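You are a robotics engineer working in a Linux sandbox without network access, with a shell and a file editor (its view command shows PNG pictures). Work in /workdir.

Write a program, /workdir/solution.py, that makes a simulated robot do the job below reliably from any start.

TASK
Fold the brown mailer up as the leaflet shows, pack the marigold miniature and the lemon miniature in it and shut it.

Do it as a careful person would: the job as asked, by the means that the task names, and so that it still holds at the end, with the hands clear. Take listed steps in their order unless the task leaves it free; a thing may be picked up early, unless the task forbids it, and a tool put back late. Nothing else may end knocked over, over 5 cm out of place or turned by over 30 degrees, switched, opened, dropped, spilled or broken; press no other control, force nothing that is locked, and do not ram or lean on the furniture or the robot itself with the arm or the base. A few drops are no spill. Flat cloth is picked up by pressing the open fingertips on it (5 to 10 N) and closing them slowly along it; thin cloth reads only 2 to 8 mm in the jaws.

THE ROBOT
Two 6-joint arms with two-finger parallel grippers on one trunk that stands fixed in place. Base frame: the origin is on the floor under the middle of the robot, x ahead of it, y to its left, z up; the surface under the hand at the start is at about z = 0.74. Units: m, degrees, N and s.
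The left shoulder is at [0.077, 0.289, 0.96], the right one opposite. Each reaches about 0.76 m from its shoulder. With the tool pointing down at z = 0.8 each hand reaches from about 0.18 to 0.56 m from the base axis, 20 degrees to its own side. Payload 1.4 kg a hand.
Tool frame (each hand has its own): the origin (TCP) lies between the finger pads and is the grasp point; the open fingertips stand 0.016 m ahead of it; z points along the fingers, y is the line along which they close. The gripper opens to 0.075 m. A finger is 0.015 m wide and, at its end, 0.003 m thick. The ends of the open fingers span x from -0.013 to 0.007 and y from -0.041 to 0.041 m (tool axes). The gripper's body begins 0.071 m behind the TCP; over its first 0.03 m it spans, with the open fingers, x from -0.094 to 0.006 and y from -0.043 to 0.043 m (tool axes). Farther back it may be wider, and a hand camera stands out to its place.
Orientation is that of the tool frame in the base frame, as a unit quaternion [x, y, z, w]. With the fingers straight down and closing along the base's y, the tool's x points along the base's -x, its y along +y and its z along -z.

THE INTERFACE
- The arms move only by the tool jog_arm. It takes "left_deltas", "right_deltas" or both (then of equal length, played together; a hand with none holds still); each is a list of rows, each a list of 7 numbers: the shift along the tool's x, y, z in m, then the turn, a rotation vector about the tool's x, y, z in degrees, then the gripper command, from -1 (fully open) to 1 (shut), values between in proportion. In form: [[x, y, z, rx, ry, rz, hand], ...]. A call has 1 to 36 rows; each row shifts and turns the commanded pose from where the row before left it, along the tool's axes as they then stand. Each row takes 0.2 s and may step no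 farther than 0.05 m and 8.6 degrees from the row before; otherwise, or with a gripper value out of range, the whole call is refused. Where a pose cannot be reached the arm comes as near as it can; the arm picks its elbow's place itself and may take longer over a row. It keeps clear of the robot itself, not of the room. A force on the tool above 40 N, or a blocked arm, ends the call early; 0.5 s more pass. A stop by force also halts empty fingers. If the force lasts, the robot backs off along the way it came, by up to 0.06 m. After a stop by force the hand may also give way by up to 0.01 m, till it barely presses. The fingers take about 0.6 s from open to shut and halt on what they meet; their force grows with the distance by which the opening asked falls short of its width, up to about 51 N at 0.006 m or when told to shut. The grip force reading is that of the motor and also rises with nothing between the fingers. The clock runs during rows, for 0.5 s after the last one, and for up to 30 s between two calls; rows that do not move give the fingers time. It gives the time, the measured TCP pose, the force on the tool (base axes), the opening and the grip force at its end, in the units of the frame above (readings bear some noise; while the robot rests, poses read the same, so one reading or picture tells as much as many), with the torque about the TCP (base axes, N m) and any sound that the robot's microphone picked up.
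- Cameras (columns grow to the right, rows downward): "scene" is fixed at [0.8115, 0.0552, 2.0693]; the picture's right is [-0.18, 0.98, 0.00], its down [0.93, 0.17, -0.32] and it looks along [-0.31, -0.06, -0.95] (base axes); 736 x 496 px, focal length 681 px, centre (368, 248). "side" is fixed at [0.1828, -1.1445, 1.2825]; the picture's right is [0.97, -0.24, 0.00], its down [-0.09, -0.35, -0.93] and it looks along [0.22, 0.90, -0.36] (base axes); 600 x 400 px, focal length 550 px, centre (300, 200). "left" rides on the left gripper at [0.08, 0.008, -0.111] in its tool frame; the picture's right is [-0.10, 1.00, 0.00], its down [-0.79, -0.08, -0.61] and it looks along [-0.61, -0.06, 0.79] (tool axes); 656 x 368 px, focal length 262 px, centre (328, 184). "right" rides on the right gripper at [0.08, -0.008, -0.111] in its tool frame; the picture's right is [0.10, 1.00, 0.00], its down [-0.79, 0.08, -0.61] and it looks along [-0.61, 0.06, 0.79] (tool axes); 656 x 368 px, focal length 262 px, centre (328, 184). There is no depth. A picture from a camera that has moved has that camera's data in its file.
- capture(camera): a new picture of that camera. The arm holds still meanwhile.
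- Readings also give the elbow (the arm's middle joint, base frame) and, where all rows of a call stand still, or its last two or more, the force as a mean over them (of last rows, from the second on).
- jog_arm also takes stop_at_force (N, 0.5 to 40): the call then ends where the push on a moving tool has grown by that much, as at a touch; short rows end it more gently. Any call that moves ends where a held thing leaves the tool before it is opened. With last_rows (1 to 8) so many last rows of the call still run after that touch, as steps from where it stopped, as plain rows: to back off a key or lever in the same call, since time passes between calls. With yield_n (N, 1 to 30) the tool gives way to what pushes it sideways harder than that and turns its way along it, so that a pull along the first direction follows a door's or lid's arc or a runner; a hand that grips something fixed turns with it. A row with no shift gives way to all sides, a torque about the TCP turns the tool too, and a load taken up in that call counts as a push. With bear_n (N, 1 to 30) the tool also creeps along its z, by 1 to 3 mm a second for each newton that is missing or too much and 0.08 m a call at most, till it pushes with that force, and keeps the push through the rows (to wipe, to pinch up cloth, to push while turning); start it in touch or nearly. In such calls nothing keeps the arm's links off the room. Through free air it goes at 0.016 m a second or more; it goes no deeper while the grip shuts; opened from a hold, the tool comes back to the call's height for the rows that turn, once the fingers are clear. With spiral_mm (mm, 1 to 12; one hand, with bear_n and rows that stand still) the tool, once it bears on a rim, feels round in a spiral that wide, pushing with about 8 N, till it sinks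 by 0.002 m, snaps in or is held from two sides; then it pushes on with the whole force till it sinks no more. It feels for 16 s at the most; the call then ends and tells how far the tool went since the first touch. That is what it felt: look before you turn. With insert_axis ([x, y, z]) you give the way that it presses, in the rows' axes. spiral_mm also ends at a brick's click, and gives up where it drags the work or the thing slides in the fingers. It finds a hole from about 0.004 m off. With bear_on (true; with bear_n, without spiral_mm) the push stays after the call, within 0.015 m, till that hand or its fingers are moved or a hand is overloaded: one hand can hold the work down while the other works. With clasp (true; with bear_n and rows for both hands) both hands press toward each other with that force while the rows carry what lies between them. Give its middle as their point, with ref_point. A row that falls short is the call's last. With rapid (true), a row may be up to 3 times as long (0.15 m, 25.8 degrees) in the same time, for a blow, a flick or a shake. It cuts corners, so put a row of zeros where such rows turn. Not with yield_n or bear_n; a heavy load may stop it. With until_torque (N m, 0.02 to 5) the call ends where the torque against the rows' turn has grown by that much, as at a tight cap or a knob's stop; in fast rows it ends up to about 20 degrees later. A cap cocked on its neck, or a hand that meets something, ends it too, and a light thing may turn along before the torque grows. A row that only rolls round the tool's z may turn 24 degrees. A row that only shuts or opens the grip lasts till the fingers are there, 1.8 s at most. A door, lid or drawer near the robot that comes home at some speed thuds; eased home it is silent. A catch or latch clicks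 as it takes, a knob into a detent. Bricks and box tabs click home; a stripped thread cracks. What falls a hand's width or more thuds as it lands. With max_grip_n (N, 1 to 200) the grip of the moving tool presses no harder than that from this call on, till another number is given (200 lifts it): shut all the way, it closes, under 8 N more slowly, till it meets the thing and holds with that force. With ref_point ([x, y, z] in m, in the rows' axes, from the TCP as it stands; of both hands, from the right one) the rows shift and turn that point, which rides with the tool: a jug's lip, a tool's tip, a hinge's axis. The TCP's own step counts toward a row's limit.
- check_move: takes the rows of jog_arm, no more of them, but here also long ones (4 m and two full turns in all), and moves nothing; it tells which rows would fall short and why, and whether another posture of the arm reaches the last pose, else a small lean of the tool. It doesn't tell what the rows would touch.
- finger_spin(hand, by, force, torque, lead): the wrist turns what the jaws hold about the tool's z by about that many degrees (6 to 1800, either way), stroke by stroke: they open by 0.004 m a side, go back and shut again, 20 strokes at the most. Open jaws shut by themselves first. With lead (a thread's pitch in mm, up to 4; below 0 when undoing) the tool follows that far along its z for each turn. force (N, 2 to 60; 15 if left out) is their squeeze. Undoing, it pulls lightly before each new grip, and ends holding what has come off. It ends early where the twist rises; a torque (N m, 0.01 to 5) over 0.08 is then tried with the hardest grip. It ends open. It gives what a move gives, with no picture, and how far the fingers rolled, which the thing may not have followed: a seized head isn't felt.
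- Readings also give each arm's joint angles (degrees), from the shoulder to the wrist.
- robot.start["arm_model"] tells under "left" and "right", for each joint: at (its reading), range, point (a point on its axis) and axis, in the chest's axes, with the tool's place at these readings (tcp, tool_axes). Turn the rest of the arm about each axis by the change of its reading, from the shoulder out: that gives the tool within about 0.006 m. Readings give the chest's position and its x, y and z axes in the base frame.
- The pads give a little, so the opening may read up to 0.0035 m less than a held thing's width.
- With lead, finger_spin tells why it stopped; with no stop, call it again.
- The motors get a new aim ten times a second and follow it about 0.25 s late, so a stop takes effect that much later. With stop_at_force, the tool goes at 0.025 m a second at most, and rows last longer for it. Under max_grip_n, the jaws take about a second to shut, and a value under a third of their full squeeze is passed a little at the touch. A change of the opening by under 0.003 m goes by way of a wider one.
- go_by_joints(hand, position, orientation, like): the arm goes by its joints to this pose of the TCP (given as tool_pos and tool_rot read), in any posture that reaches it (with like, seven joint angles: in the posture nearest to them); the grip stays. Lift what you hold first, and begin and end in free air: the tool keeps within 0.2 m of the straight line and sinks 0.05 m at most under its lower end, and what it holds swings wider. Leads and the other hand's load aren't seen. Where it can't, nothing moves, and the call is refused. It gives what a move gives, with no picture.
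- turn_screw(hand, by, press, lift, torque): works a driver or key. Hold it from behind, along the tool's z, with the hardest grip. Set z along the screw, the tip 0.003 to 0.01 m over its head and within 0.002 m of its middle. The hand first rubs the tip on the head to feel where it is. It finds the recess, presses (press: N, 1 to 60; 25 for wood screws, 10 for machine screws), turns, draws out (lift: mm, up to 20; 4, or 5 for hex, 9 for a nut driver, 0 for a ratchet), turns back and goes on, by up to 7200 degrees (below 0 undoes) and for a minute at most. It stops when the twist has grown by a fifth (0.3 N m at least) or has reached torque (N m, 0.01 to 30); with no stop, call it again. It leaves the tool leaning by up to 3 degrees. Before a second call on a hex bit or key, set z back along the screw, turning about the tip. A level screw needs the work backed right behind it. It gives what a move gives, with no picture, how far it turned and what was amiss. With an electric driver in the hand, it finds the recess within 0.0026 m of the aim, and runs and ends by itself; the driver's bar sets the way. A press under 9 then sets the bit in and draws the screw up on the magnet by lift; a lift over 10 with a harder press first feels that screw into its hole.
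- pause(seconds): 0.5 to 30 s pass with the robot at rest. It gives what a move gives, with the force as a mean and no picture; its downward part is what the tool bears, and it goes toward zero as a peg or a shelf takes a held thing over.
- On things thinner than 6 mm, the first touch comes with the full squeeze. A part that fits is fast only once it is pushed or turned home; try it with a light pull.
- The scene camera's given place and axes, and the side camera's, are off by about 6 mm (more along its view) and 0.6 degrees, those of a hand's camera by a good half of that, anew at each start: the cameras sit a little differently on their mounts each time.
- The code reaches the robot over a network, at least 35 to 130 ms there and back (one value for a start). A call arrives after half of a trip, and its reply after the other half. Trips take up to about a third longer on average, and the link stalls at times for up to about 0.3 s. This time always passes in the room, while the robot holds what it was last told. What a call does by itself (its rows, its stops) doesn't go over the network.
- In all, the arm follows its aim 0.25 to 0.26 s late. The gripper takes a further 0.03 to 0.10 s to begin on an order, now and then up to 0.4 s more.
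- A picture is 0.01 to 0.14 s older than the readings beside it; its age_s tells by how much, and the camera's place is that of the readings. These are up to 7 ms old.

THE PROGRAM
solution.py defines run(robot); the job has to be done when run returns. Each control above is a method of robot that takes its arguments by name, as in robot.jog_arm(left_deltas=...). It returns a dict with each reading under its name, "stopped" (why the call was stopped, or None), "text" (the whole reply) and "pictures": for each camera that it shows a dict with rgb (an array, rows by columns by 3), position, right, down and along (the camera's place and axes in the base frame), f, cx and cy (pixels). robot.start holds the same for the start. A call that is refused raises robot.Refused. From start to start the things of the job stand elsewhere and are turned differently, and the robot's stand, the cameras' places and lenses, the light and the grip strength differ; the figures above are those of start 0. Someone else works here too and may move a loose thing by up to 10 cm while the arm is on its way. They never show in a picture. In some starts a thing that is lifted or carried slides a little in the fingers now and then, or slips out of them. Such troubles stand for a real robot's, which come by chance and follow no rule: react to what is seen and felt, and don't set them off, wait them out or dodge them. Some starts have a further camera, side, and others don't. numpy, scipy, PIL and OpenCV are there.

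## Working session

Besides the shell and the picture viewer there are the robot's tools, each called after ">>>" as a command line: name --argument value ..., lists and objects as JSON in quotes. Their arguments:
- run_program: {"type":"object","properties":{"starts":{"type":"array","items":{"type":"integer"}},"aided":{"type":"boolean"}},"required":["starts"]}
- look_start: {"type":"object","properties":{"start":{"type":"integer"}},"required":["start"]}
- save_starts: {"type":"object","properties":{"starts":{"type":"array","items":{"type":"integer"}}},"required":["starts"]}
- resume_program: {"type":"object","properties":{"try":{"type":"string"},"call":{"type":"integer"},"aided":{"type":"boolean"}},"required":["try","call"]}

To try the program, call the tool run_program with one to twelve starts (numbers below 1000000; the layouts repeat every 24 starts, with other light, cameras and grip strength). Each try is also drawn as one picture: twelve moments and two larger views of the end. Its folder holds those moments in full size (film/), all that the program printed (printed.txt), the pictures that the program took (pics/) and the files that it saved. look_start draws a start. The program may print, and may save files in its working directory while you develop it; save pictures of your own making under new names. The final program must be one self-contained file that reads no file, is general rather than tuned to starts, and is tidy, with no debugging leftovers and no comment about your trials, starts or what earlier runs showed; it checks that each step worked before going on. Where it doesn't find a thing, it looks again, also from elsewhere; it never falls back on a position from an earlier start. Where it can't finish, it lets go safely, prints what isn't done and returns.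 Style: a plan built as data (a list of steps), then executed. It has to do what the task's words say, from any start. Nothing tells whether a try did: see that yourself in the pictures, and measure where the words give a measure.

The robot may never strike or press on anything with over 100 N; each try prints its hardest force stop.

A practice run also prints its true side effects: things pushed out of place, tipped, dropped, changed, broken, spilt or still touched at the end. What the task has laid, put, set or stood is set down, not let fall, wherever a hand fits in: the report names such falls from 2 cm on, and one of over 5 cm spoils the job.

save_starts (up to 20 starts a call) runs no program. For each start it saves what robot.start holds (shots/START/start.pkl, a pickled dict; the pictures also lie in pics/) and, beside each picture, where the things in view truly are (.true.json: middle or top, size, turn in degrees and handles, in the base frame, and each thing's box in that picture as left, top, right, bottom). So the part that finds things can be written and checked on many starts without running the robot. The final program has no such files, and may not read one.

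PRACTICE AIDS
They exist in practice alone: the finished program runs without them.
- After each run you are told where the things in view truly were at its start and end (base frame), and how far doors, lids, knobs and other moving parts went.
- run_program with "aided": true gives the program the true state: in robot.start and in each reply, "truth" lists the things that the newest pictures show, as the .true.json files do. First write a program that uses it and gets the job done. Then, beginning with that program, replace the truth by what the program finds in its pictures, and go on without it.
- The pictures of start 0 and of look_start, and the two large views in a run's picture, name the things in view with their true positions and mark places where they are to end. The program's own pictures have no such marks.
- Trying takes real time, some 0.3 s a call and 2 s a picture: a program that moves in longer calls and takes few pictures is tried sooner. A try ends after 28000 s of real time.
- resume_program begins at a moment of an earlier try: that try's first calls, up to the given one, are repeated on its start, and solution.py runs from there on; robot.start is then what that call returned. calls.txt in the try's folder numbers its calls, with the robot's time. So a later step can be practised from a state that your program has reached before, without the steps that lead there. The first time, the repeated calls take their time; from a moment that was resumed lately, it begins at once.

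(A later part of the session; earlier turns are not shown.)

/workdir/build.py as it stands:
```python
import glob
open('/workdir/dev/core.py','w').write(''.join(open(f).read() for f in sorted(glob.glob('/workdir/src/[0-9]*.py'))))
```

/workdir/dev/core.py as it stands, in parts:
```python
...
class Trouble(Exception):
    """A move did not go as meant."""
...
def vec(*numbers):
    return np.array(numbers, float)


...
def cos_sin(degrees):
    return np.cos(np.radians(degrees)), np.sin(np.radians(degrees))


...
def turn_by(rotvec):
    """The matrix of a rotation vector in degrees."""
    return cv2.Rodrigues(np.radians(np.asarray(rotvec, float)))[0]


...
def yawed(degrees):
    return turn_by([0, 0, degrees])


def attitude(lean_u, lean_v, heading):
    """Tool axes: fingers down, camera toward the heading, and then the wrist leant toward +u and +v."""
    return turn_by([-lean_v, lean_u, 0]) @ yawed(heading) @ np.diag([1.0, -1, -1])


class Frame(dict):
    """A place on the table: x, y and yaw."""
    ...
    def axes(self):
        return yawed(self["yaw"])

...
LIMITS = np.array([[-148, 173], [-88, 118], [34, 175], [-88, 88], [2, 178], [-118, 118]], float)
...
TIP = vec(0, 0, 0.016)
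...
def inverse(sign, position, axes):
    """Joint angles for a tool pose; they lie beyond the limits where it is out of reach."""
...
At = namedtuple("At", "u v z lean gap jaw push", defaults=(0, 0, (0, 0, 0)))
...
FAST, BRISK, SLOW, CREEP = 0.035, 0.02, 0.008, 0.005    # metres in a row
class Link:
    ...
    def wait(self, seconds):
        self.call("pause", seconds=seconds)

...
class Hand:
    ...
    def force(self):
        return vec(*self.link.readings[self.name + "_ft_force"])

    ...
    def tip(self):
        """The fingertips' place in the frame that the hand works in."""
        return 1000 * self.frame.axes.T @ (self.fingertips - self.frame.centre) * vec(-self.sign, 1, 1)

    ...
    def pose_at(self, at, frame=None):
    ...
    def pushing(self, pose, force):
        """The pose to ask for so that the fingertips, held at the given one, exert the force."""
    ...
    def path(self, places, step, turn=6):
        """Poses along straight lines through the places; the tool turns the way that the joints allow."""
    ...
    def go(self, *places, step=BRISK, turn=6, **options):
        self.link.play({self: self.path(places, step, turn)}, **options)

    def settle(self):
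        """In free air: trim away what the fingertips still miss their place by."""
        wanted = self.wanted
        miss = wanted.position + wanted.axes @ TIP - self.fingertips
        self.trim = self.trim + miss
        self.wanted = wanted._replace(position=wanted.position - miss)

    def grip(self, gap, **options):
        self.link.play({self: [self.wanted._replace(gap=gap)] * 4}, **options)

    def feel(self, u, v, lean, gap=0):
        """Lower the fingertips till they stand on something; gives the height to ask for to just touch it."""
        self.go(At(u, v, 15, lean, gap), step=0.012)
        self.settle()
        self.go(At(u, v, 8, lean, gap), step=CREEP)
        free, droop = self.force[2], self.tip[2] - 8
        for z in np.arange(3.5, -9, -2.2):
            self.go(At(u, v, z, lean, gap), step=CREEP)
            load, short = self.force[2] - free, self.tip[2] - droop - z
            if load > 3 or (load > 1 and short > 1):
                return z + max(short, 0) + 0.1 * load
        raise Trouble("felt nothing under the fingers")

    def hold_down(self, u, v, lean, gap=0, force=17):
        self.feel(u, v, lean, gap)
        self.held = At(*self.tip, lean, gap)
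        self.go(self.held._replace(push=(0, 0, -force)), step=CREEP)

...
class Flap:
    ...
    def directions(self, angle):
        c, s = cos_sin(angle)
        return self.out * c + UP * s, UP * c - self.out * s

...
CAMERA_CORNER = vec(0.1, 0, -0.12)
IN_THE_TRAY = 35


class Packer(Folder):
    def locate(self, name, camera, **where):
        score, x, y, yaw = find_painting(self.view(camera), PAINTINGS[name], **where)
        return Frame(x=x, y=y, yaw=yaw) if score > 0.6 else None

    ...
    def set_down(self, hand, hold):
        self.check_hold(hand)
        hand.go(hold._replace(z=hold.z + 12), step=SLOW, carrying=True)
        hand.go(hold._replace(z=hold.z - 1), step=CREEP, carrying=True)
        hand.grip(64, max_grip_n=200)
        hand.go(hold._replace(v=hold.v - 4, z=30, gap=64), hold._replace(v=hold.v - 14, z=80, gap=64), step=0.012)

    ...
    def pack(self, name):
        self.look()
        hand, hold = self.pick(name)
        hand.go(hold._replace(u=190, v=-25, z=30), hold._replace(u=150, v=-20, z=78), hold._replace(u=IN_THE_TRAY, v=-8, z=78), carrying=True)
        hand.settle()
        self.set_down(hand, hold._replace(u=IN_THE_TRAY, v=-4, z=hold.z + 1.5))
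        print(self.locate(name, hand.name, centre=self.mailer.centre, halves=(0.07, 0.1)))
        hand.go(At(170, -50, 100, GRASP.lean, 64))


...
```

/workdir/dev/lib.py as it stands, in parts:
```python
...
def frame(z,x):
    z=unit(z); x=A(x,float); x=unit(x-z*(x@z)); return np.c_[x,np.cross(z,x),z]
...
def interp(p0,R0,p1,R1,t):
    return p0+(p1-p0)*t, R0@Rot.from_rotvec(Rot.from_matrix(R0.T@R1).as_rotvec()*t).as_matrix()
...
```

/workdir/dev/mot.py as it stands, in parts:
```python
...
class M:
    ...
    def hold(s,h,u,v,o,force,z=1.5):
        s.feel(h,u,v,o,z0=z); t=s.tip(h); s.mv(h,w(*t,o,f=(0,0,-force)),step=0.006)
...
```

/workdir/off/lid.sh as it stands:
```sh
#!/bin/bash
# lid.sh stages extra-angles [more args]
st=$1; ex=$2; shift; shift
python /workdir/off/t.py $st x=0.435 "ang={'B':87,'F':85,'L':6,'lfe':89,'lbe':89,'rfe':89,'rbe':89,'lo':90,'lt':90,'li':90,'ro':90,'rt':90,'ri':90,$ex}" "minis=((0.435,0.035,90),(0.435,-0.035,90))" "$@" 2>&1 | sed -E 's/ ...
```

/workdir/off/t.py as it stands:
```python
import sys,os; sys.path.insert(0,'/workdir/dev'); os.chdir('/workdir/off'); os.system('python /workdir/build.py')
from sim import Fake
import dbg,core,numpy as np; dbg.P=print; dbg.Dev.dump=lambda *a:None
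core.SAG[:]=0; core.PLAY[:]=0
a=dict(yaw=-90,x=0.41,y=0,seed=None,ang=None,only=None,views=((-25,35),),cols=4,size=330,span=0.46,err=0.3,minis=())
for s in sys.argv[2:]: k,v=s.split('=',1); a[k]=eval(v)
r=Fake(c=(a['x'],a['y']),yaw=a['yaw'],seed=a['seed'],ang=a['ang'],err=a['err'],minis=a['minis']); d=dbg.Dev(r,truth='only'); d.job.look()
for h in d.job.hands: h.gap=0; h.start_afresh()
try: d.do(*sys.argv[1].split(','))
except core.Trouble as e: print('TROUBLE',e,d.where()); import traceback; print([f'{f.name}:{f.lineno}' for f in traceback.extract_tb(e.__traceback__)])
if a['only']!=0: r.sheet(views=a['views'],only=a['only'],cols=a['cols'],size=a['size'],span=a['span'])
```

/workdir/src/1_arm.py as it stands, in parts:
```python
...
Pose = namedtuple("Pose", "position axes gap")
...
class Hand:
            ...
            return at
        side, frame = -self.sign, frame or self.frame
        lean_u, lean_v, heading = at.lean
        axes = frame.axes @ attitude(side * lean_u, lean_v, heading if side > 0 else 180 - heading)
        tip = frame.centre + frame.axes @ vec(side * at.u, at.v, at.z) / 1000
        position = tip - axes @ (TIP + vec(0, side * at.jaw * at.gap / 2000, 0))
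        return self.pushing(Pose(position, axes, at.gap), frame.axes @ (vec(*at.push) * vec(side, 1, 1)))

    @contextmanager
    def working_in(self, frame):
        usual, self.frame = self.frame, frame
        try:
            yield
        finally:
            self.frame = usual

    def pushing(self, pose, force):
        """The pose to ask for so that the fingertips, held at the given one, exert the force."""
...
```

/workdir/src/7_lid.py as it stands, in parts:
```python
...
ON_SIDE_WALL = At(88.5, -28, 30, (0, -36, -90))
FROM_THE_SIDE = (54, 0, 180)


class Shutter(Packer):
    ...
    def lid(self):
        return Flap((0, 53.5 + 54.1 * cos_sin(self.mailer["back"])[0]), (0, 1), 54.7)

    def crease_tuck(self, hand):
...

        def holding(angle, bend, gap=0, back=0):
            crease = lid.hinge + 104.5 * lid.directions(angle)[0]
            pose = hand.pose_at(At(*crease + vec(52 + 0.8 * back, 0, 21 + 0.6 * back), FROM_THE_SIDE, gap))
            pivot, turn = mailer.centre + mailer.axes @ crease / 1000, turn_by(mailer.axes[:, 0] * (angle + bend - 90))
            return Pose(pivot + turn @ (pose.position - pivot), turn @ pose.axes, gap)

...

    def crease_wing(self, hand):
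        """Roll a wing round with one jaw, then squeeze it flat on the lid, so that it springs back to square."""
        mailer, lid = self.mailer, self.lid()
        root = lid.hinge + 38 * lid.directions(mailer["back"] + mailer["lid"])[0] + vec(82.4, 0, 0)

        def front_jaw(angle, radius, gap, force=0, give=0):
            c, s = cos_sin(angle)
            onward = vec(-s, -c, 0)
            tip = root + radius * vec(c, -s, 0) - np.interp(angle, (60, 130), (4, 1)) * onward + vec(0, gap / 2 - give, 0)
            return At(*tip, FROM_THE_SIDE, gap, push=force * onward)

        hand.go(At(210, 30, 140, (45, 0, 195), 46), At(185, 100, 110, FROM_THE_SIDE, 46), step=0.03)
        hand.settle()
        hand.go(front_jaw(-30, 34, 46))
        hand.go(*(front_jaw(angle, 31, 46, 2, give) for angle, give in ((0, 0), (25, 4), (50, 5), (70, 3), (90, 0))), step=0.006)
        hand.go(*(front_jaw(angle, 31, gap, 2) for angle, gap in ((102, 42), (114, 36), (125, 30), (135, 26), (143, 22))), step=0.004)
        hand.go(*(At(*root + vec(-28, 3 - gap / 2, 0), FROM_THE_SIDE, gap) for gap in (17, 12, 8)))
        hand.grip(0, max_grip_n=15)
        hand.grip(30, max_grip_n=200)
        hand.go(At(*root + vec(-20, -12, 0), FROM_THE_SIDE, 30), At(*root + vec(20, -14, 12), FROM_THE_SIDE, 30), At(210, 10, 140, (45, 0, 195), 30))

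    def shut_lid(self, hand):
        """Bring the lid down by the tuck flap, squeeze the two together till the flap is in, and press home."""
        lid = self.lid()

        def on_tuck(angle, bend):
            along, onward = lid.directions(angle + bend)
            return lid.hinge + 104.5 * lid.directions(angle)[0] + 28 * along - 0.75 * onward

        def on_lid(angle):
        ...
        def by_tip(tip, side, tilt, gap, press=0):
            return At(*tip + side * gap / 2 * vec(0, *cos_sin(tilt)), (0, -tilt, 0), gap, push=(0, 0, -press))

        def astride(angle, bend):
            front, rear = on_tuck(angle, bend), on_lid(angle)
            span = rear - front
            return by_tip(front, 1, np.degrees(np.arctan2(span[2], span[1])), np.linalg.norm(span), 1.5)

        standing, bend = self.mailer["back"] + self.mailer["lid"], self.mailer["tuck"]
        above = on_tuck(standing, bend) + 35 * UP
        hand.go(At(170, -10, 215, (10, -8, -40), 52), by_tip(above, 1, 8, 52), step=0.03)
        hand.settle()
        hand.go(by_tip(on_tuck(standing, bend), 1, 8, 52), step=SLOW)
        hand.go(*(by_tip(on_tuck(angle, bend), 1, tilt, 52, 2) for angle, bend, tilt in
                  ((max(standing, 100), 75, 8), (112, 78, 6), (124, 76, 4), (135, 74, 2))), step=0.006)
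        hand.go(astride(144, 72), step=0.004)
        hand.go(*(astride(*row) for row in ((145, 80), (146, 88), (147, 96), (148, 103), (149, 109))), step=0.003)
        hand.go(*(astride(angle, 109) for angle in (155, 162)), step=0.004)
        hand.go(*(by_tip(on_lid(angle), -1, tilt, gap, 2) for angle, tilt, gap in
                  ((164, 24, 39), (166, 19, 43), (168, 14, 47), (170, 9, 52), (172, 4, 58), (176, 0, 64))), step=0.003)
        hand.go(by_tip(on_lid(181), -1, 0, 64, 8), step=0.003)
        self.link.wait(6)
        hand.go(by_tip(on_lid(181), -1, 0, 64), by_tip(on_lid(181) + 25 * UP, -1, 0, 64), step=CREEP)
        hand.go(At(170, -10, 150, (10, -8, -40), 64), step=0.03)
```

```bash
cd /workdir && python - <<'E'
p='src/1_arm.py'; s=open(p).read()
a=s.index("    def feel(self"); b=s.index("    def hold_down")
s=s[:a]+'''    def feel(self, u, v, lean, gap=0, level=0):
        """Lower the fingertips till they bear on something at about that level; gives the height to ask for to just touch it."""
        self.go(At(u, v, level + 15, lean, gap), step=0.012)
        self.settle()
        self.go(At(u, v, level + 8, lean, gap), step=CREEP)
        free, droop = self.force[2], self.tip[2] - level - 8
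        for z in level + np.arange(3.5, -9, -2.2):
            self.go(At(u, v, z, lean, gap), step=CREEP)
            load, short = self.force[2] - free, self.tip[2] - droop - z
            if load > 3 or (load > 1 and short > 1):
                return z + max(short, 0) + 0.1 * load
        raise Trouble("felt nothing under the fingers")

'''+s[b:]
open(p,'w').write(s)
p='src/6_pack.py'; s=open(p).read()
s=s.replace("score > 0.6 else","score > 0.68 else")
s=s.replace('''        hand.go(hold._replace(z=hold.z + 12), step=SLOW, carrying=True)
        hand.go(hold._replace(z=hold.z - 1), step=CREEP, carrying=True)
''','''        hand.go(hold._replace(z=hand.feel(hold.u, hold.v, hold.lean, level=hold.z)))
''')
s=s.replace('''        print(self.locate(name, hand.name, centre=self.mailer.centre, halves=(0.07, 0.1)))
''','''        hand.go(OVER_THE_TRAY)
        print(self.locate(name, hand.name, centre=self.mailer.centre, halves=(0.07, 0.1)))
''')
s=s.replace("IN_THE_TRAY = 35\n","IN_THE_TRAY = 35\nOVER_THE_TRAY = At(10, -55, 95, (0, -14, -90), 75)\n")
open(p,'w').write(s)
E
python build.py; python - <<'E'
import sys; sys.path.insert(0,'dev')
from core import *
np.set_printoptions(precision=0,suppress=True,linewidth=200)
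def marg(p,R):
    q=inverse(-1,p,R); return min((q-LIMITS[:,0]).min(),(LIMITS[:,1]-q).min()),q
for x in (0.41,0.44,0.47):
  for y in (0,0.05):
    F=Frame(x=x,y=y,yaw=-90)
    for lean,head in ((0,180),(20,180),(40,180),(54,180),(70,180),(0,0),(20,0),(40,0),(60,0)):
        o=[]
        for lidang,dirn in ((93,3),(80,60),(80,80),(80,90),(80,100),(80,110)):
            c=vec(0,56+104.5*cos_sin(lidang)[0],54.7+104.5*cos_sin(lidang)[1]); T=turn_by([dirn,0,0])
            R=F.axes@T@attitude(lean,0,head); tip=F.centre+F.axes@(c+T@vec(52 if lean>30 else 30,0,21))/1000
            m,q=marg(tip-R@TIP,R); o.append(m)
        print(x,y,lean,head,np.array(o),q)
E
```

```text
0.41 0 0 180 [ -2.   3.  18.  -8. -30. -45.] [  44.   71.  125. -133.  131.   72.]
0.41 0 20 180 [  4.  13.   9. -11. -28. -41.] [  33.   67.  133. -129.  101.   79.]
0.41 0 40 180 [ 10.  19.   7.  -9. -23. -34.] [  18.   62.  134. -122.   67.   83.]
0.41 0 54 180 [ 11.  20.  10.  -3. -15. -25.] [  12.   59.  128. -113.   48.   84.]
0.41 0 70 180 [  4.  18.  16.   6.  -3. -12.] [   9.   57.  119. -100.   29.   84.]
0.41 0 0 0 [-20.  45.  33.   5. -18. -35.] [  53.   73.  108. -123.  139. -115.]
0.41 0 20 0 [ 21.  46.  17.  -5. -23. -36.] [  47.   69.  124. -124.  115. -106.]
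0.41 0 40 0 [ 40.  34.   5. -14. -29. -40.] [  34.   67.  135. -128.   82. -101.]
0.41 0 60 0 [ 32.  34.   3. -12. -24. -34.] [  22.   63.  136. -122.   51.  -99.]
0.41 0.05 0 180 [ -7.  -1.  16.  -0. -23. -39.] [  50.   72.  116. -127.  136.   68.]
0.41 0.05 20 180 [ -2.   9.  15.  -5. -22. -35.] [  40.   67.  126. -123.  108.   77.]
0.41 0.05 40 180 [  2.  15.  10.  -5. -19. -29.] [  26.   62.  130. -117.   75.   81.]
0.41 0.05 54 180 [  0.  16.  12.  -0. -11. -20.] [  20.   59.  125. -108.   55.   82.]
0.41 0.05 70 180 [-10.  14.  16.   8.   0.  -7.] [ 16.  57. 117. -95.  36.  81.]
0.41 0.05 0 0 [-20.  42.  31.  13. -12. -28.] [  57.   77.   95. -116.  142. -118.]
0.41 0.05 20 0 [  7.  53.  24.   3. -15. -28.] [  53.   70.  114. -116.  120. -108.]
0.41 0.05 40 0 [ 42.  41.  10.  -7. -22. -32.] [  41.   66.  129. -120.   89. -103.]
0.41 0.05 60 0 [ 36.  36.   6.  -7. -18. -27.] [  30.   62.  132. -115.   59. -101.]
0.44 0 0 180 [ -0.   6.  19.  -3. -24. -39.] [  41.   71.  121. -127.  128.   74.]
0.44 0 20 180 [  5.  14.  13.  -6. -22. -35.] [  30.   67.  127. -123.   98.   80.]
0.44 0 40 180 [ 12.  19.  12.  -4. -17. -28.] [  16.   62.  127. -116.   66.   84.]
0.44 0 54 180 [ 12.  20.  16.   3.  -9. -19.] [  11.   60.  121. -107.   47.   85.]
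0.44 0 70 180 [ 6. 19. 21. 11.  2. -6.] [  8.  59. 111. -94.  28.  84.]
0.44 0 0 0 [-20.  48.  34.   9. -13. -29.] [  50.   74.  103. -117.  136. -112.]
0.44 0 20 0 [  7.  49.  20.  -1. -18. -31.] [  44.   70.  119. -119.  111. -105.]
0.44 0 40 0 [ 35.  40.  10.  -8. -23. -34.] [  31.   67.  130. -122.   79. -100.]
0.44 0 60 0 [ 32.  40.   8.  -6. -18. -27.] [  20.   63.  130. -115.   49.  -99.]
0.44 0.05 0 180 [-20.   2.  17.   3. -18. -33.] [  46.   72.  112. -121.  133.   70.]
0.44 0.05 20 180 [ -0.  11.  18.  -1. -17. -29.] [  37.   67.  121. -117.  105.   78.]
0.44 0.05 40 180 [  4.  16.  14.  -0. -13. -24.] [  24.   63.  123. -112.   73.   82.]
0.44 0.05 54 180 [  2.  17.  17.   5.  -6. -15.] [  19.   60.  118. -103.   54.   82.]
0.44 0.05 70 180 [-8. 15. 21. 13.  5. -2.] [ 15.  59. 109. -90.  34.  81.]
0.44 0.05 0 0 [-20.  44.  34.  16.  -7. -22.] [  54.   78.   91. -110.  140. -115.]
0.44 0.05 20 0 [-20.  51.  26.   6. -11. -24.] [  49.   71.  110. -112.  116. -107.]
0.44 0.05 40 0 [ 31.  45.  14.  -3. -17. -27.] [  38.   67.  123. -115.   86. -102.]
0.44 0.05 60 0 [ 35.  40.  11.  -2. -13. -22.] [  27.   62.  125. -110.   56. -101.]
0.47 0 0 180 [-20.   8.  20.   1. -19. -33.] [  38.   71.  115. -121.  125.   75.]
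0.47 0 20 180 [  7.  15.  17.  -1. -17. -29.] [  28.   67.  121. -117.   96.   81.]
0.47 0 40 180 [ 13.  20.  17.   2. -11. -22.] [  15.   63.  120. -110.   64.   84.]
0.47 0 54 180 [ 13.  21.  21.   8.  -3. -13.] [  11.   62.  113. -101.   46.   85.]
0.47 0 70 180 [ 7. 19. 25. 17.  8. -1.] [  8.  62. 102. -89.  27.  84.]
0.47 0 0 0 [-20.  50.  36.  12.  -8. -23.] [  47.   75.   98. -111.  133. -110.]
0.47 0 20 0 [-20.  47.  23.   3. -13. -26.] [  41.   70.  114. -114.  109. -104.]
0.47 0 40 0 [ 24.  42.  14.  -3. -17. -28.] [  28.   67.  124. -116.   77. -100.]
0.47 0 60 0 [ 31.  40.  13.  -1. -12. -22.] [  18.   63.  123. -110.   47.  -98.]
0.47 0.05 0 180 [-20.   4.  18.   7. -13. -28.] [  43.   73.  106. -116.  130.   72.]
0.47 0.05 20 180 [  1.  12.  22.   4. -12. -24.] [  34.   68.  115. -112.  102.   79.]
0.47 0.05 40 180 [  5.  17.  19.   5.  -8. -18.] [  22.   64.  116. -106.   71.   82.]
0.47 0.05 54 180 [ 4. 17. 22. 10. -0. -9.] [ 17.  62. 110. -97.  53.  83.]
0.47 0.05 70 180 [-6. 15. 24. 19. 11.  4.] [ 14.  62. 100. -84.  34.  81.]
0.47 0.05 0 0 [-20.  47.  37.  19.  -2. -16.] [  51.   79.   85. -104.  137. -113.]
0.47 0.05 20 0 [-20.  50.  29.  10.  -7. -19.] [  46.   72.  104. -107.  113. -106.]
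0.47 0.05 40 0 [ 15.  44.  18.   2. -12. -22.] [  35.   67.  118. -110.   83. -101.]
0.47 0.05 60 0 [ 34.  43.  15.   3.  -8. -16.] [  25.   64.  119. -104.   54. -100.]
```

```bash
cd /workdir && python - <<'E'
p='src/7_lid.py'; s=open(p).read()
a=s.index("        def holding(angle, bend"); b=s.index("    def crease_wing")
s=s[:a]+'''        def holding(angle, bend, gap=0, back=0, force=0):
            crease = lid.hinge + 104.5 * lid.directions(angle)[0]
            pose = hand.pose_at(At(*crease + vec(12 + 0.55 * back, 0, 23 + 0.85 * back), (32, 0, 0), gap))
            pivot, turn = mailer.centre + mailer.axes @ crease / 1000, turn_by(mailer.axes[:, 0] * (angle + bend - 90))
            return hand.pushing(Pose(pivot + turn @ (pose.position - pivot), turn @ pose.axes, gap), force * mailer.axes[:, 1])

        hand.go(At(170, -10, 200, (25, -10, -30), 44), holding(standing, 0, 44, 55), step=0.03)
        hand.settle()
        hand.go(holding(standing, 0, 44), step=0.012)
        hand.grip(0)
        hand.go(*(holding(np.interp(bend, (0, 100), (standing, 74)), bend, force=2) for bend in range(10, 101, 10)), turn=5)
        self.link.wait(4)
        hand.go(*(holding(angle, bend) for angle, bend in ((80, 85), (86, 70), (92, 55))))
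        hand.grip(30)
        hand.go(holding(92, 55, 30, 50), At(170, -10, 170, (35, -10, -60), 30), step=0.03)

'''+s[b:]
open(p,'w').write(s)
E
off/lid.sh pinch_wall:left,crease_tuck:right,crease_wing:right "" "only=range(4,20)"
```

```text
[1 3s] pinch_wall: F=85 B=86 L=6 l(89 -40 77.9) F(5 -3 3) o28.0   | gap120 lim(15, 'l', -9, 3, 103, 73, 90, -9)
[2 4s] pinch_wall:  l(89 -28 30.2) F(-0 -3 4) o28.0   | gap120 lim(51, 'l')
[3 6s] grip<pinch_wall:  l(88 -27 30.1) F(-0 -2 4) o5.6  l.f:l.f:| gap120 lim(51, 'l')
[4 7s] pinch_wall:  l(88 -27 30.0) F(-1 -1 8) o5.6  l.f:l.f:| gap120 lim(50, 'l')
== [4] pinch_wall:left (0.435 -0.000 -90) F=85 B=84 L=6  real 1s
[5 11s] crease_tuck:  r(42 48 228.4) F(5 -12 -5) o44.0  l.f:l.f:| gap97 lim(16, 'r')
[6 12s] crease_tuck:  r(12 50 182.2) F(2 -1 2) o44.0  l.f:l.f:| gap64 lim(18, 'r')
[7 13s] grip<crease_tuck: T=5 box(2 0 -1 t0) r(13 57 187.8) F(4 -2 8)  l.f:l.f:r.f:T=28 | gap72 lim(28, 'r')
[8 18s] crease_tuck: B=83 L=-10 T=101 box(3 3 1 t0) r(13 62 157.2) F(1 -4 4) o1.1  r.f:T=50 l.f:l.f:| gap8 l.j5/r.slab lim(8, 'r', 41, 40, 134, -80, 100, -86)
[9 22s] crease_tuck wait:  box(3 3 1 t0)  r.f:T=27 l.f:l.f:| gap9  lim(999,)
[10 24s] crease_tuck: L=7 T=58 box(3 3 0 t0) r(13 36 175.1) F(-0 1 -3) o1.0  r.f:T=49 l.f:l.f:| gap9 l.j5/r.slab lim(12, 'r', 41, 37, 135, -75, 99, -84)
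[11 25s] grip<crease_tuck:  box(3 2 0 t0) r(12 34 173.7) F(0 0 -2) o30.0  r.f:T=24 l.f:l.f:| gap10 l.j5/r.slab lim(45, 'r')
[12 30s] crease_tuck:  box(3 2 0 t0) r(170 -10 170.1) F(-1 -7 -1) o30.0  l.f:l.f:| gap21 l.j5/r.slab lim(36, 'r')
== [12] crease_tuck:right (0.437 -0.003 -90) F=84 B=83 L=5 T=57  real 11s
[13 35s] crease_wing:  box(3 2 0 t0) r(185 100 110.2) F(-3 -11 1) o46.0  l.f:l.f:| gap120 lim(22, 'r')
[14 36s] crease_wing:  box(3 2 0 t0) r(110 98 93.1) F(3 9 -2) o46.0  l.f:l.f:| gap120 lim(24, 'r')
[15 39s] crease_wing: B=91 L=14 T=46 rw=8 box(4 -4 -3 t1) r(87 60 96.8) F(4 10 -0) o45.7  l.f:l.f:r.f:rw=8 l.slab:T=2 r.f:L=0 | gap120 lim(18, 'r')
[16 41s] crease_wing: T=38 box(3 -2 -2 t1) r(59 56 95.8) F(3 -2 4) o22.0  l.slab:T=1 r.f:rw=5 l.f:l.f:r.f:L=7 | gap120 lim(12, 'r', 8, 47, 95, 23, 37, 105)
[17 42s] crease_wing:  box(3 -2 -1 t0) r(56 55 92.2) F(1 -7 3) o8.1  r.f:L=1 r.f:rw=1 l.f:l.f:r.slab:rw=3 | gap120 lim(11, 'r', 9, 48, 93, 25, 37, 106)
[18 44s] grip<crease_wing:  box(3 -2 -1 t0) r(56 55 92.0) F(1 -6 3)  r.slab:rw=1 l.f:l.f:| gap120 lim(12, 'r', 9, 49, 92, 25, 37, 106)
[19 45s] grip<crease_wing: L=8 box(3 -3 -2 t0) r(57 63 94.7) F(3 3 2) o29.7  r.slab:rw=6 l.f:l.f:r.f:rw=4 r.f:L=3 | gap120 lim(12, 'r', 9, 49, 92, 25, 37, 106)
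[20 48s] crease_wing: B=88 rw=5 box(3 -3 -2 t0) r(210 11 140.1) F(-1 1 -3) o30.0  r.f:L=4 r.slab:rw=2 r.f:rw=3 l.f:l.f:l.slab:T=0 | gap120 lim(13, 'r', 9, 48, 94, 24, 37, 105)
== [20] crease_wing:right (0.432 -0.003 -92) F=84 B=88 L=6 T=38 rw=5  real 18s
```

View /workdir/v/a.jpg

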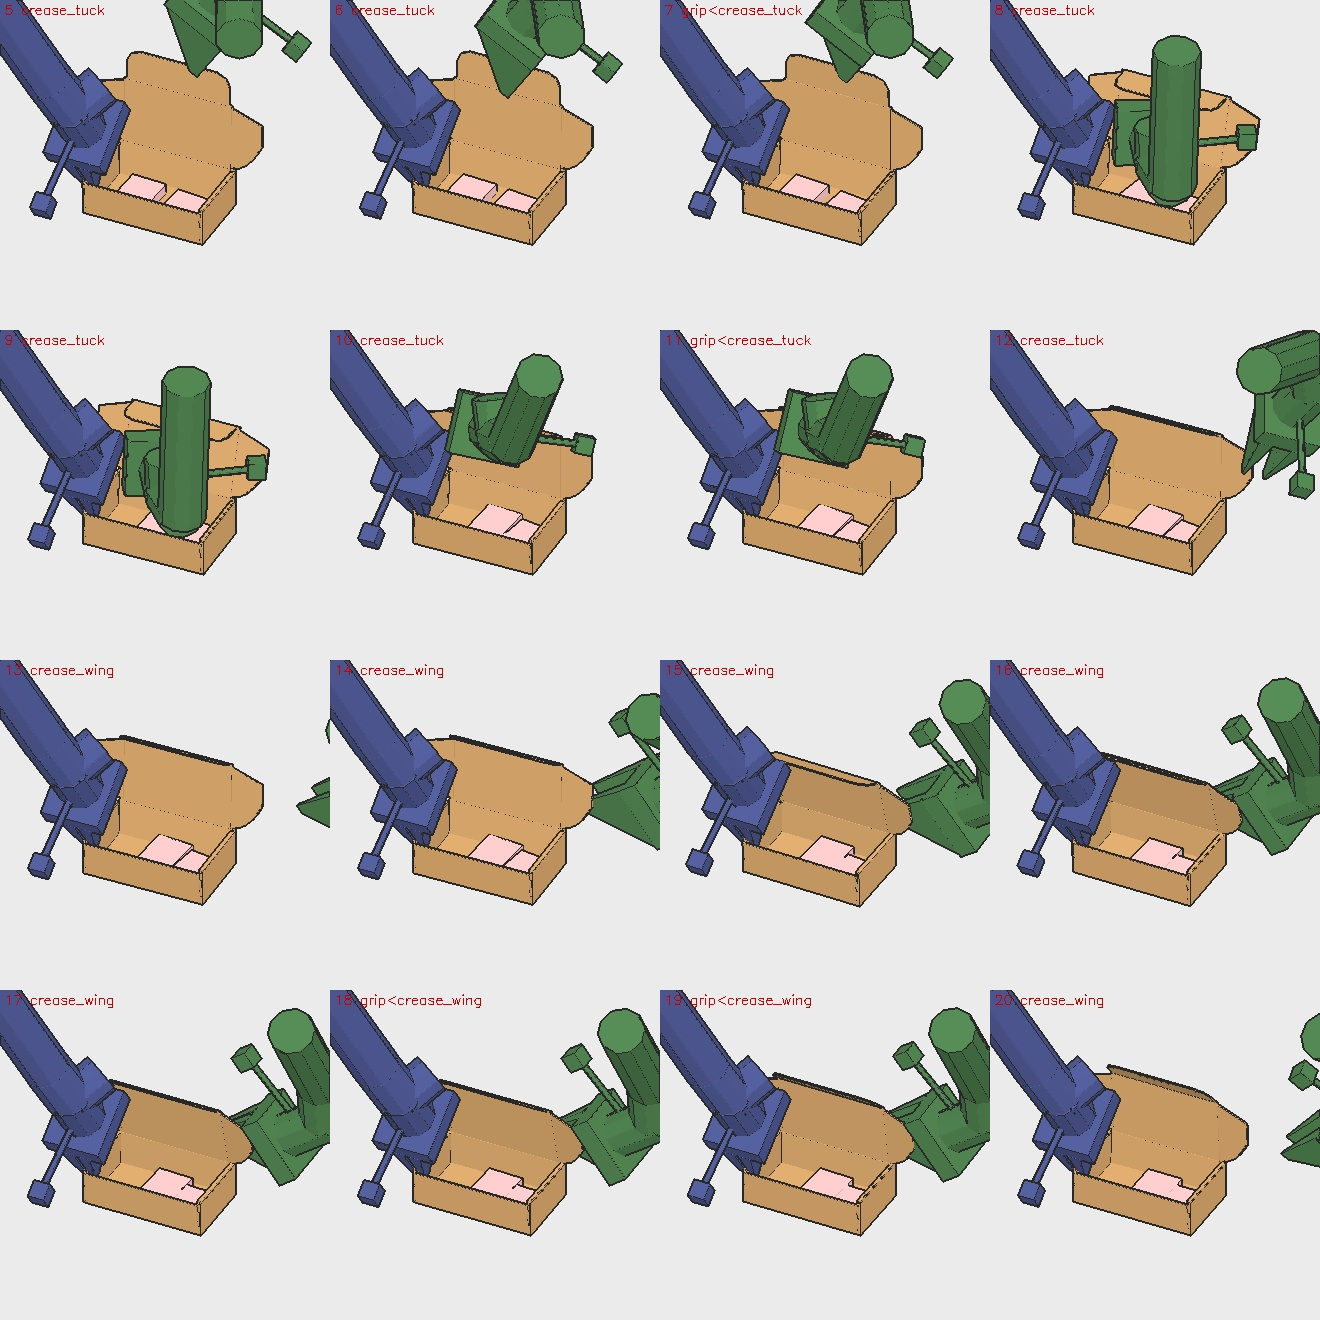

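```bash
cd /workdir && python - <<'E'
p='src/7_lid.py'; s=open(p).read()
s=s.replace("vec(12 + 0.55 * back","vec(40 + 0.55 * back")
s=s.replace("FROM_THE_SIDE = (54, 0, 180)\n","")
a=s.index("    def crease_wing"); b=s.index("    def shut_lid")
s=s[:a]+'''    def wing_root(self, height):
        lid = self.lid()
        return lid.hinge + height * lid.directions(self.mailer["back"] + self.mailer["lid"])[0] + vec(82.4, 0, 0)

    def twist_wing(self, hand):
        """Pinch a wing and twist it about its crease."""
        mailer, root = self.mailer, self.wing_root(58)
        pivot = hand.pose_at(At(*root, (0, 0, 0))).position

        def holding(bend, gap=0, back=0):
            pose, turn = hand.pose_at(At(*root + vec(20 + back, 0, 0.5 * back), (46, 0, 0), gap)), yawed(hand.sign * bend)
            return Pose(pivot + turn @ (pose.position - pivot), turn @ pose.axes, gap)

        hand.go(At(200, -10, 140, (35, -10, -40), 44), holding(0, 44, 60), step=0.03)
        hand.settle()
        hand.go(holding(0, 44), step=0.012)
        hand.grip(0)
        hand.go(*(holding(bend) for bend in range(15, 121, 15)))
        self.link.wait(3)
        hand.go(*(holding(bend) for bend in (105, 90, 75)), turn=7)
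        hand.grip(30)
        hand.go(holding(75, 30, 50))

    def squeeze_wing(self, hand):
        """Slide the jaws over a wing and the lid and squeeze the two together; the wing springs back to square."""
        root = self.wing_root(62)

        def astride(u, front, gap, force=0):
            return At(*root + vec(u, gap / 2 - front, 0), (58, 0, 0), gap, push=(-force, 0, 0))

        hand.go(At(170, -20, 135, (45, -12, -35), 46), astride(45, 32, 46), step=0.025)
        hand.settle()
        hand.go(astride(15, 32, 46), astride(0, 33, 46, 2), astride(-20, 31, 42, 2), astride(-38, 27, 36, 1), step=0.006)
        hand.go(*(astride(-40, gap - 3, gap) for gap in (28, 22, 16, 11)))
        hand.grip(6)
        hand.go(*(astride(-40, gap - 8, gap) for gap in (20, 32, 44, 56, 68)))
        hand.go(astride(-40, 60, 68), astride(30, 60, 68), At(190, -30, 130, (35, -12, -50), 68))

'''+s[b:]
open(p,'w').write(s)
E
off/lid.sh pinch_wall:left,twist_wing:right,squeeze_wing:right,crease_tuck:right "" "only=range(4,28)" cols=6 size=230 span=0.4
```

```text
[1 3s] pinch_wall: F=85 B=86 L=6 l(89 -40 77.9) F(5 -3 3) o28.0   | gap120 lim(15, 'l', -9, 3, 103, 73, 90, -9)
[2 4s] pinch_wall:  l(89 -28 30.2) F(-0 -3 4) o28.0   | gap120 lim(51, 'l')
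[3 6s] grip<pinch_wall:  l(88 -27 30.1) F(-0 -2 4) o5.6  l.f:l.f:| gap120 lim(51, 'l')
[4 7s] pinch_wall:  l(88 -27 30.0) F(-1 -1 8) o5.6  l.f:l.f:| gap120 lim(50, 'l')
== [4] pinch_wall:left (0.435 -0.000 -90) F=85 B=84 L=6  real 1s
[5 11s] twist_wing:  r(162 54 142.4) F(-1 -8 -1) o44.0  l.f:l.f:| gap120 lim(16, 'r')
[6 12s] twist_wing:  r(103 53 112.6) F(2 -1 3) o44.0  l.f:l.f:| gap120 lim(31, 'r')
[7 14s] grip<twist_wing:  box(-3 -0 -0 t0) r(106 58 111.8) F(2 -3 3)  l.f:l.f:r.f:rw=48 | gap120 lim(44, 'r')
[8 19s] twist_wing: rw=119 box(-1 -2 -1 t0) r(71 36 113.1) F(4 -3 0) o1.3  r.f:rw=52 l.f:l.f:| gap31 lim(45, 'r')
[9 22s] twist_wing wait:  box(-1 -3 -1 t0)  r.f:rw=8 l.f:l.f:| gap9  lim(999,)
[10 24s] twist_wing: rw=73 box(-1 -4 -1 t0) r(88 31 111.0) F(-2 2 -1)  r.f:rw=56 l.f:l.f:| gap30 lim(46, 'r')
[11 26s] grip<twist_wing: rw=67 box(-1 -4 -1 t0) r(87 33 112.9) F(-2 1 -0) o30.0  r.f:rw=23 l.f:l.f:| gap93 lim(55, 'r')
[12 27s] twist_wing:  box(-1 -4 -1 t0) r(100 -14 138.0) F(-2 6 -2) o30.0  l.f:l.f:| gap92 lim(46, 'r')
== [12] twist_wing:right (0.431 0.001 -91) F=84 B=84 L=6 rw=66  real 10s
[13 31s] squeeze_wing:  box(-1 -4 -1 t0) r(127 44 116.7) F(-2 -8 1) o46.0  l.f:l.f:| gap101 lim(30, 'r')
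[14 34s] squeeze_wing: rw=131 box(-4 -2 0 t1) r(45 41 114.9) F(3 -6 1) o36.4  l.f:l.f:r.f:rw=5 r.f:L=4 r.f:T=1 | gap101 lim(30, 'r')
[15 36s] squeeze_wing: rw=164 box(-4 -3 -0 t1) r(45 51 114.2) F(-0 -8 0) o11.6  r.f:L=14 r.f:T=3 r.f:rw=16 l.f:l.f:| gap95 lim(34, 'r')
[16 37s] grip<squeeze_wing: rw=172 box(-3 -3 -0 t1) r(45 52 114.2) F(1 -5 0) o6.3  r.f:L=5 r.f:rw=4 l.f:l.f:| gap103 lim(34, 'r')
[17 39s] squeeze_wing: rw=93 box(-4 -2 -0 t0) r(43 28 115.9) F(1 8 -1) o67.8  r.f:L=2 r.f:rw=3 l.f:l.f:r.f:T=1 | gap90 lim(34, 'r')
[18 42s] squeeze_wing:  box(-4 -3 -0 t0) r(190 -30 130.2) F(0 7 -0) o68.0  l.f:l.f:| gap88 lim(30, 'r')
== [18] squeeze_wing:right (0.432 0.004 -90) F=85 B=84 L=4 rw=93  real 16s
[19 44s] crease_tuck:  box(-4 -3 -0 t0) r(70 48 228.6) F(3 -11 -5) o44.0  l.f:l.f:| gap118 lim(16, 'r')
[20 46s] crease_tuck:  box(-4 -3 -0 t0) r(40 50 182.2) F(2 -1 2) o44.0  l.f:l.f:| gap84 lim(18, 'r')
[21 47s] grip<crease_tuck: T=5 box(-2 -2 -1 t0) r(42 56 185.6) F(3 -2 6)  l.f:l.f:r.f:T=38 | gap87 lim(29, 'r')
[22 52s] crease_tuck: B=83 L=-8 T=99 box(1 4 1 t0) r(43 63 157.9) F(1 -3 -1) o1.0  r.f:T=49 l.f:l.f:| gap37 lim(5, 'r', 37, 39, 138, -83, 96, -87)
[23 56s] crease_tuck wait:  box(2 5 1 t0)  r.f:T=34 l.f:l.f:| gap9  lim(999,)
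[24 57s] crease_tuck: L=9 T=55 box(1 3 0 t0) r(44 36 173.3) F(0 1 -0) o1.1  r.f:T=30 l.f:l.f:| gap38 lim(9, 'r', 37, 35, 139, -78, 96, -84)
[25 59s] grip<crease_tuck:  box(1 2 0 t0) r(41 34 173.0) F(0 1 -1) o30.0  r.f:T=13 l.f:l.f:| gap38 lim(41, 'r')
[26 63s] crease_tuck: box(1 2 0 t0) r(170 -10 170.1) F(-1 -7 -1) o30.0  l.f:l.f:| gap46 lim(32, 'r')
== [26] crease_tuck:right (0.437 -0.001 -90) F=84 B=83 L=7 T=55 rw=92  real 26s
Traceback (most recent call last):
  File "/workdir/off/t.py", line 11, in <module>
    if a['only']!=0: r.sheet(views=a['views'],only=a['only'],cols=a['cols'],size=a['size'],span=a['span'])
                     ~~~~~~~^^^^^^^^^^^^^^^^^^^^^^^^^^^^^^^^^^^^^^^^^^^^^^^^^^^^^^^^^^^^^^^^^^^^^^^^^^^^^^
  File "/workdir/dev/sim.py", line 131, in sheet
    for tag,sh,c in (s.snaps if only is None else [s.snaps[i] for i in only]):
                                                   ~~~~~~~^^^
IndexError: list index out of range
```

View /workdir/v/a.jpg

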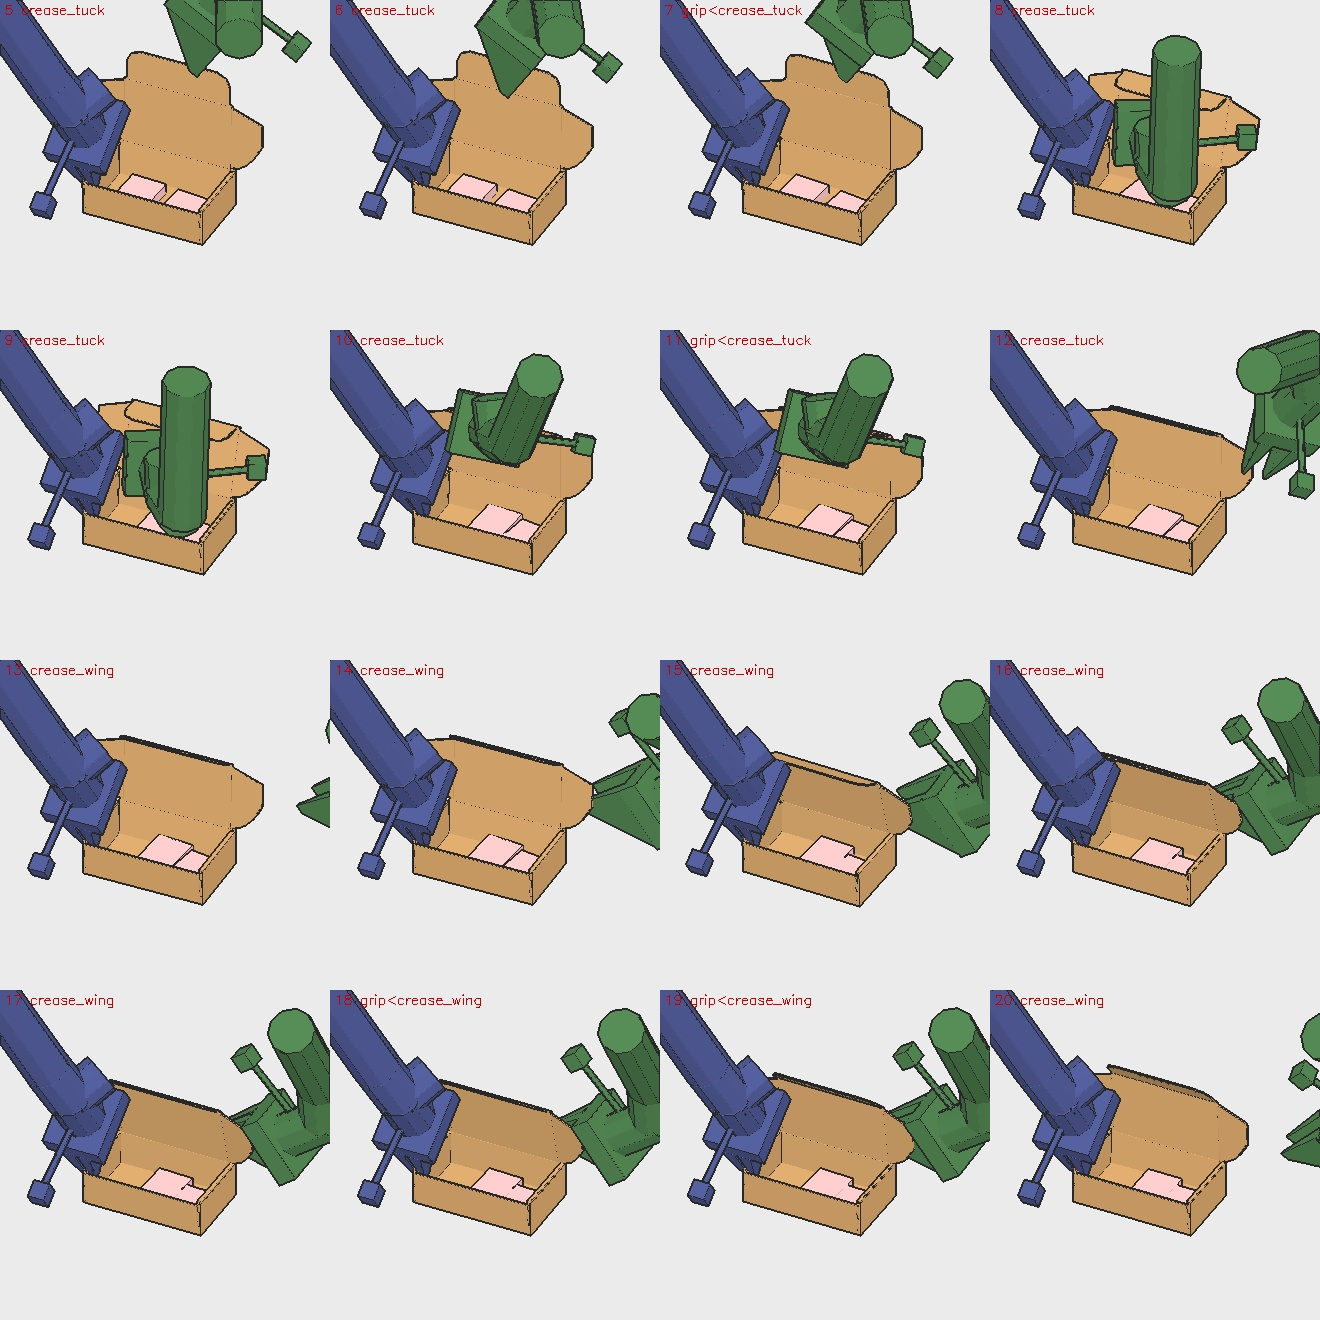

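```bash
cd /workdir && off/lid.sh shut_lid:right "'lw':92,'rw':92,'T':55" "views=((-80,8),)" cols=5 size=270 span=0.36
```

```text
TROUBLE the right hand cannot reach that far 
['<module>:9', 'do:104', 'shut_lid:1288', 'go:315', 'play:168']
Traceback (most recent call last):
  File "/workdir/off/t.py", line 11, in <module>
    if a['only']!=0: r.sheet(views=a['views'],only=a['only'],cols=a['cols'],size=a['size'],span=a['span'])
                     ~~~~~~~^^^^^^^^^^^^^^^^^^^^^^^^^^^^^^^^^^^^^^^^^^^^^^^^^^^^^^^^^^^^^^^^^^^^^^^^^^^^^^
  File "/workdir/dev/sim.py", line 147, in sheet
    T+=[T[0]*0]*(-len(T)%cols); cv2.imwrite(path,np.vstack([np.hstack(T[i:i+cols]) for i in range(0,len(T),cols)]))
        ~^^^
IndexError: list index out of range
```

```bash
cd /workdir && python - <<'E'
p='src/1_arm.py'; s=open(p).read()
s=s.replace('''    @contextmanager
''','''    def swung(self, at, pivot, rotvec):
        """The pose at a place after a turn about a pivot; the push is not turned."""
        mirror, axes = vec(-self.sign, 1, 1), self.frame.axes
        pose, pivot = self.pose_at(at._replace(push=(0, 0, 0))), self.frame.centre + axes @ (pivot * mirror) / 1000
        turn = turn_by(axes @ (-self.sign * mirror * rotvec))
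        return self.pushing(Pose(pivot + turn @ (pose.position - pivot), turn @ pose.axes, at.gap), axes @ (mirror * at.push))

    @contextmanager
''')
open(p,'w').write(s)
p='src/7_lid.py'; s=open(p).read()
a=s.index("            pose = hand.pose_at(At(*crease"); b=s.index("        hand.go(At(170, -10, 200")
s=s[:a]+'''            pinch = At(*crease + vec(40 + 0.55 * back, 0, 23 + 0.85 * back), (32, 0, 0), gap, push=(0, force, 0))
            return hand.swung(pinch, crease, (angle + bend - 90, 0, 0))

'''+s[b:]
a=s.index("        mailer, root = self.mailer, self.wing_root(58)"); b=s.index("        hand.go(At(200, -10, 140")
s=s[:a]+'''        root = self.wing_root(58)

        def holding(bend, gap=0, back=0):
            return hand.swung(At(*root + vec(20 + back, 0, 0.5 * back), (46, 0, 0), gap), root, (0, 0, -bend))

'''+s[b:]
s=s.replace('''            return At(*tip + side * gap / 2 * vec(0, *cos_sin(tilt)), (0, -tilt, 0), gap, push=(0, 0, -press))''',
'''            return hand.swung(At(*tip + vec(0, side * gap / 2, 2), (24, 0, 0), gap, push=(0, 0, -press)), tip, (tilt, 0, 0))''')
s=s.replace("At(170, -10, 215, (10, -8, -40), 52)","At(170, -10, 200, (25, -10, -30), 52)").replace("At(170, -10, 150, (10, -8, -40), 64)","At(170, -10, 150, (25, -10, -30), 64)")
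open(p,'w').write(s)
E
off/lid.sh shut_lid:right "'lw':92,'rw':92,'T':55" "views=((80,5),)" cols=5 size=270 span=0.36
```

```text
[1 5s] shut_lid: F=85 B=85 L=6 T=55 lw=92 rw=92 r(0 54 215.0) F(9 -15 -8) o52.0   | gap120 lim(6, 'r', 33, 47, 40, 72, 74, -56)
[2 6s] shut_lid: T=69 box(1 2 1 t0) r(1 52 182.1) F(-6 9 6) o52.0  r.f:T=2 | gap120 lim(7, 'r', 33, 47, 41, 70, 74, -56)
[3 10s] shut_lid: B=91 L=38 T=83 r(1 -20 118.5) F(-3 6 2) o52.0  r.f:T=3 | gap120 lim(24, 'r')
[4 12s] shut_lid: L=54 T=61 box(-5 3 -0 t0) r(-4 -32 103.8) F(3 -7 4) o49.2  r.f:T=3 r.f:L=7 | gap120 lim(40, 'r')
[5 14s] shut_lid: L=59 T=95 box(-7 8 -1 t0) r(-6 -26 91.0) F(-5 3 2) o36.7  r.f:L=10 r.f:T=6 | gap120 lim(42, 'r')
[6 16s] shut_lid: B=83 L=74 T=82 box(-18 12 -1 t0) r(-16 -25 85.1) F(0 -9 18) o35.8  r.f:L=7 r.f:T=27 | gap120 lim(53, 'r')
[7 18s] shut_lid: B=91 L=83 T=55 box(-12 18 2 t0) r(-5 -42 65.1) F(3 -6 3) o64.0  r.f:T=19 r.f:L=3 | gap120 lim(53, 'r')
[8 19s] shut_lid: L=86 T=34 box(-13 18 2 t0) r(-5 -42 60.7) F(0 -1 14) o64.0  r.f:L=14 | gap120 lim(53, 'r')
[9 25s] shut_lid wait: T=29 box(-13 18 2 t0)  r.f:L=13 | gap9  lim(999,)
[10 28s] shut_lid: L=72 T=38 box(-13 18 2 t0) r(-3 -45 83.2) F(-1 1 -2) o64.0  r.f:L=13 | gap120 lim(50, 'r')
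[11 30s] shut_lid: L=51 box(-12 18 3 t0) r(169 -10 150.3) F(-1 2 -3) o64.0  r.f:L=2 r.f:T=1 | gap120 lim(43, 'r')
== [11] shut_lid:right (0.453 0.013 -87) F=83 B=90 L=51 T=40 lw=92 rw=92  real 7s
```

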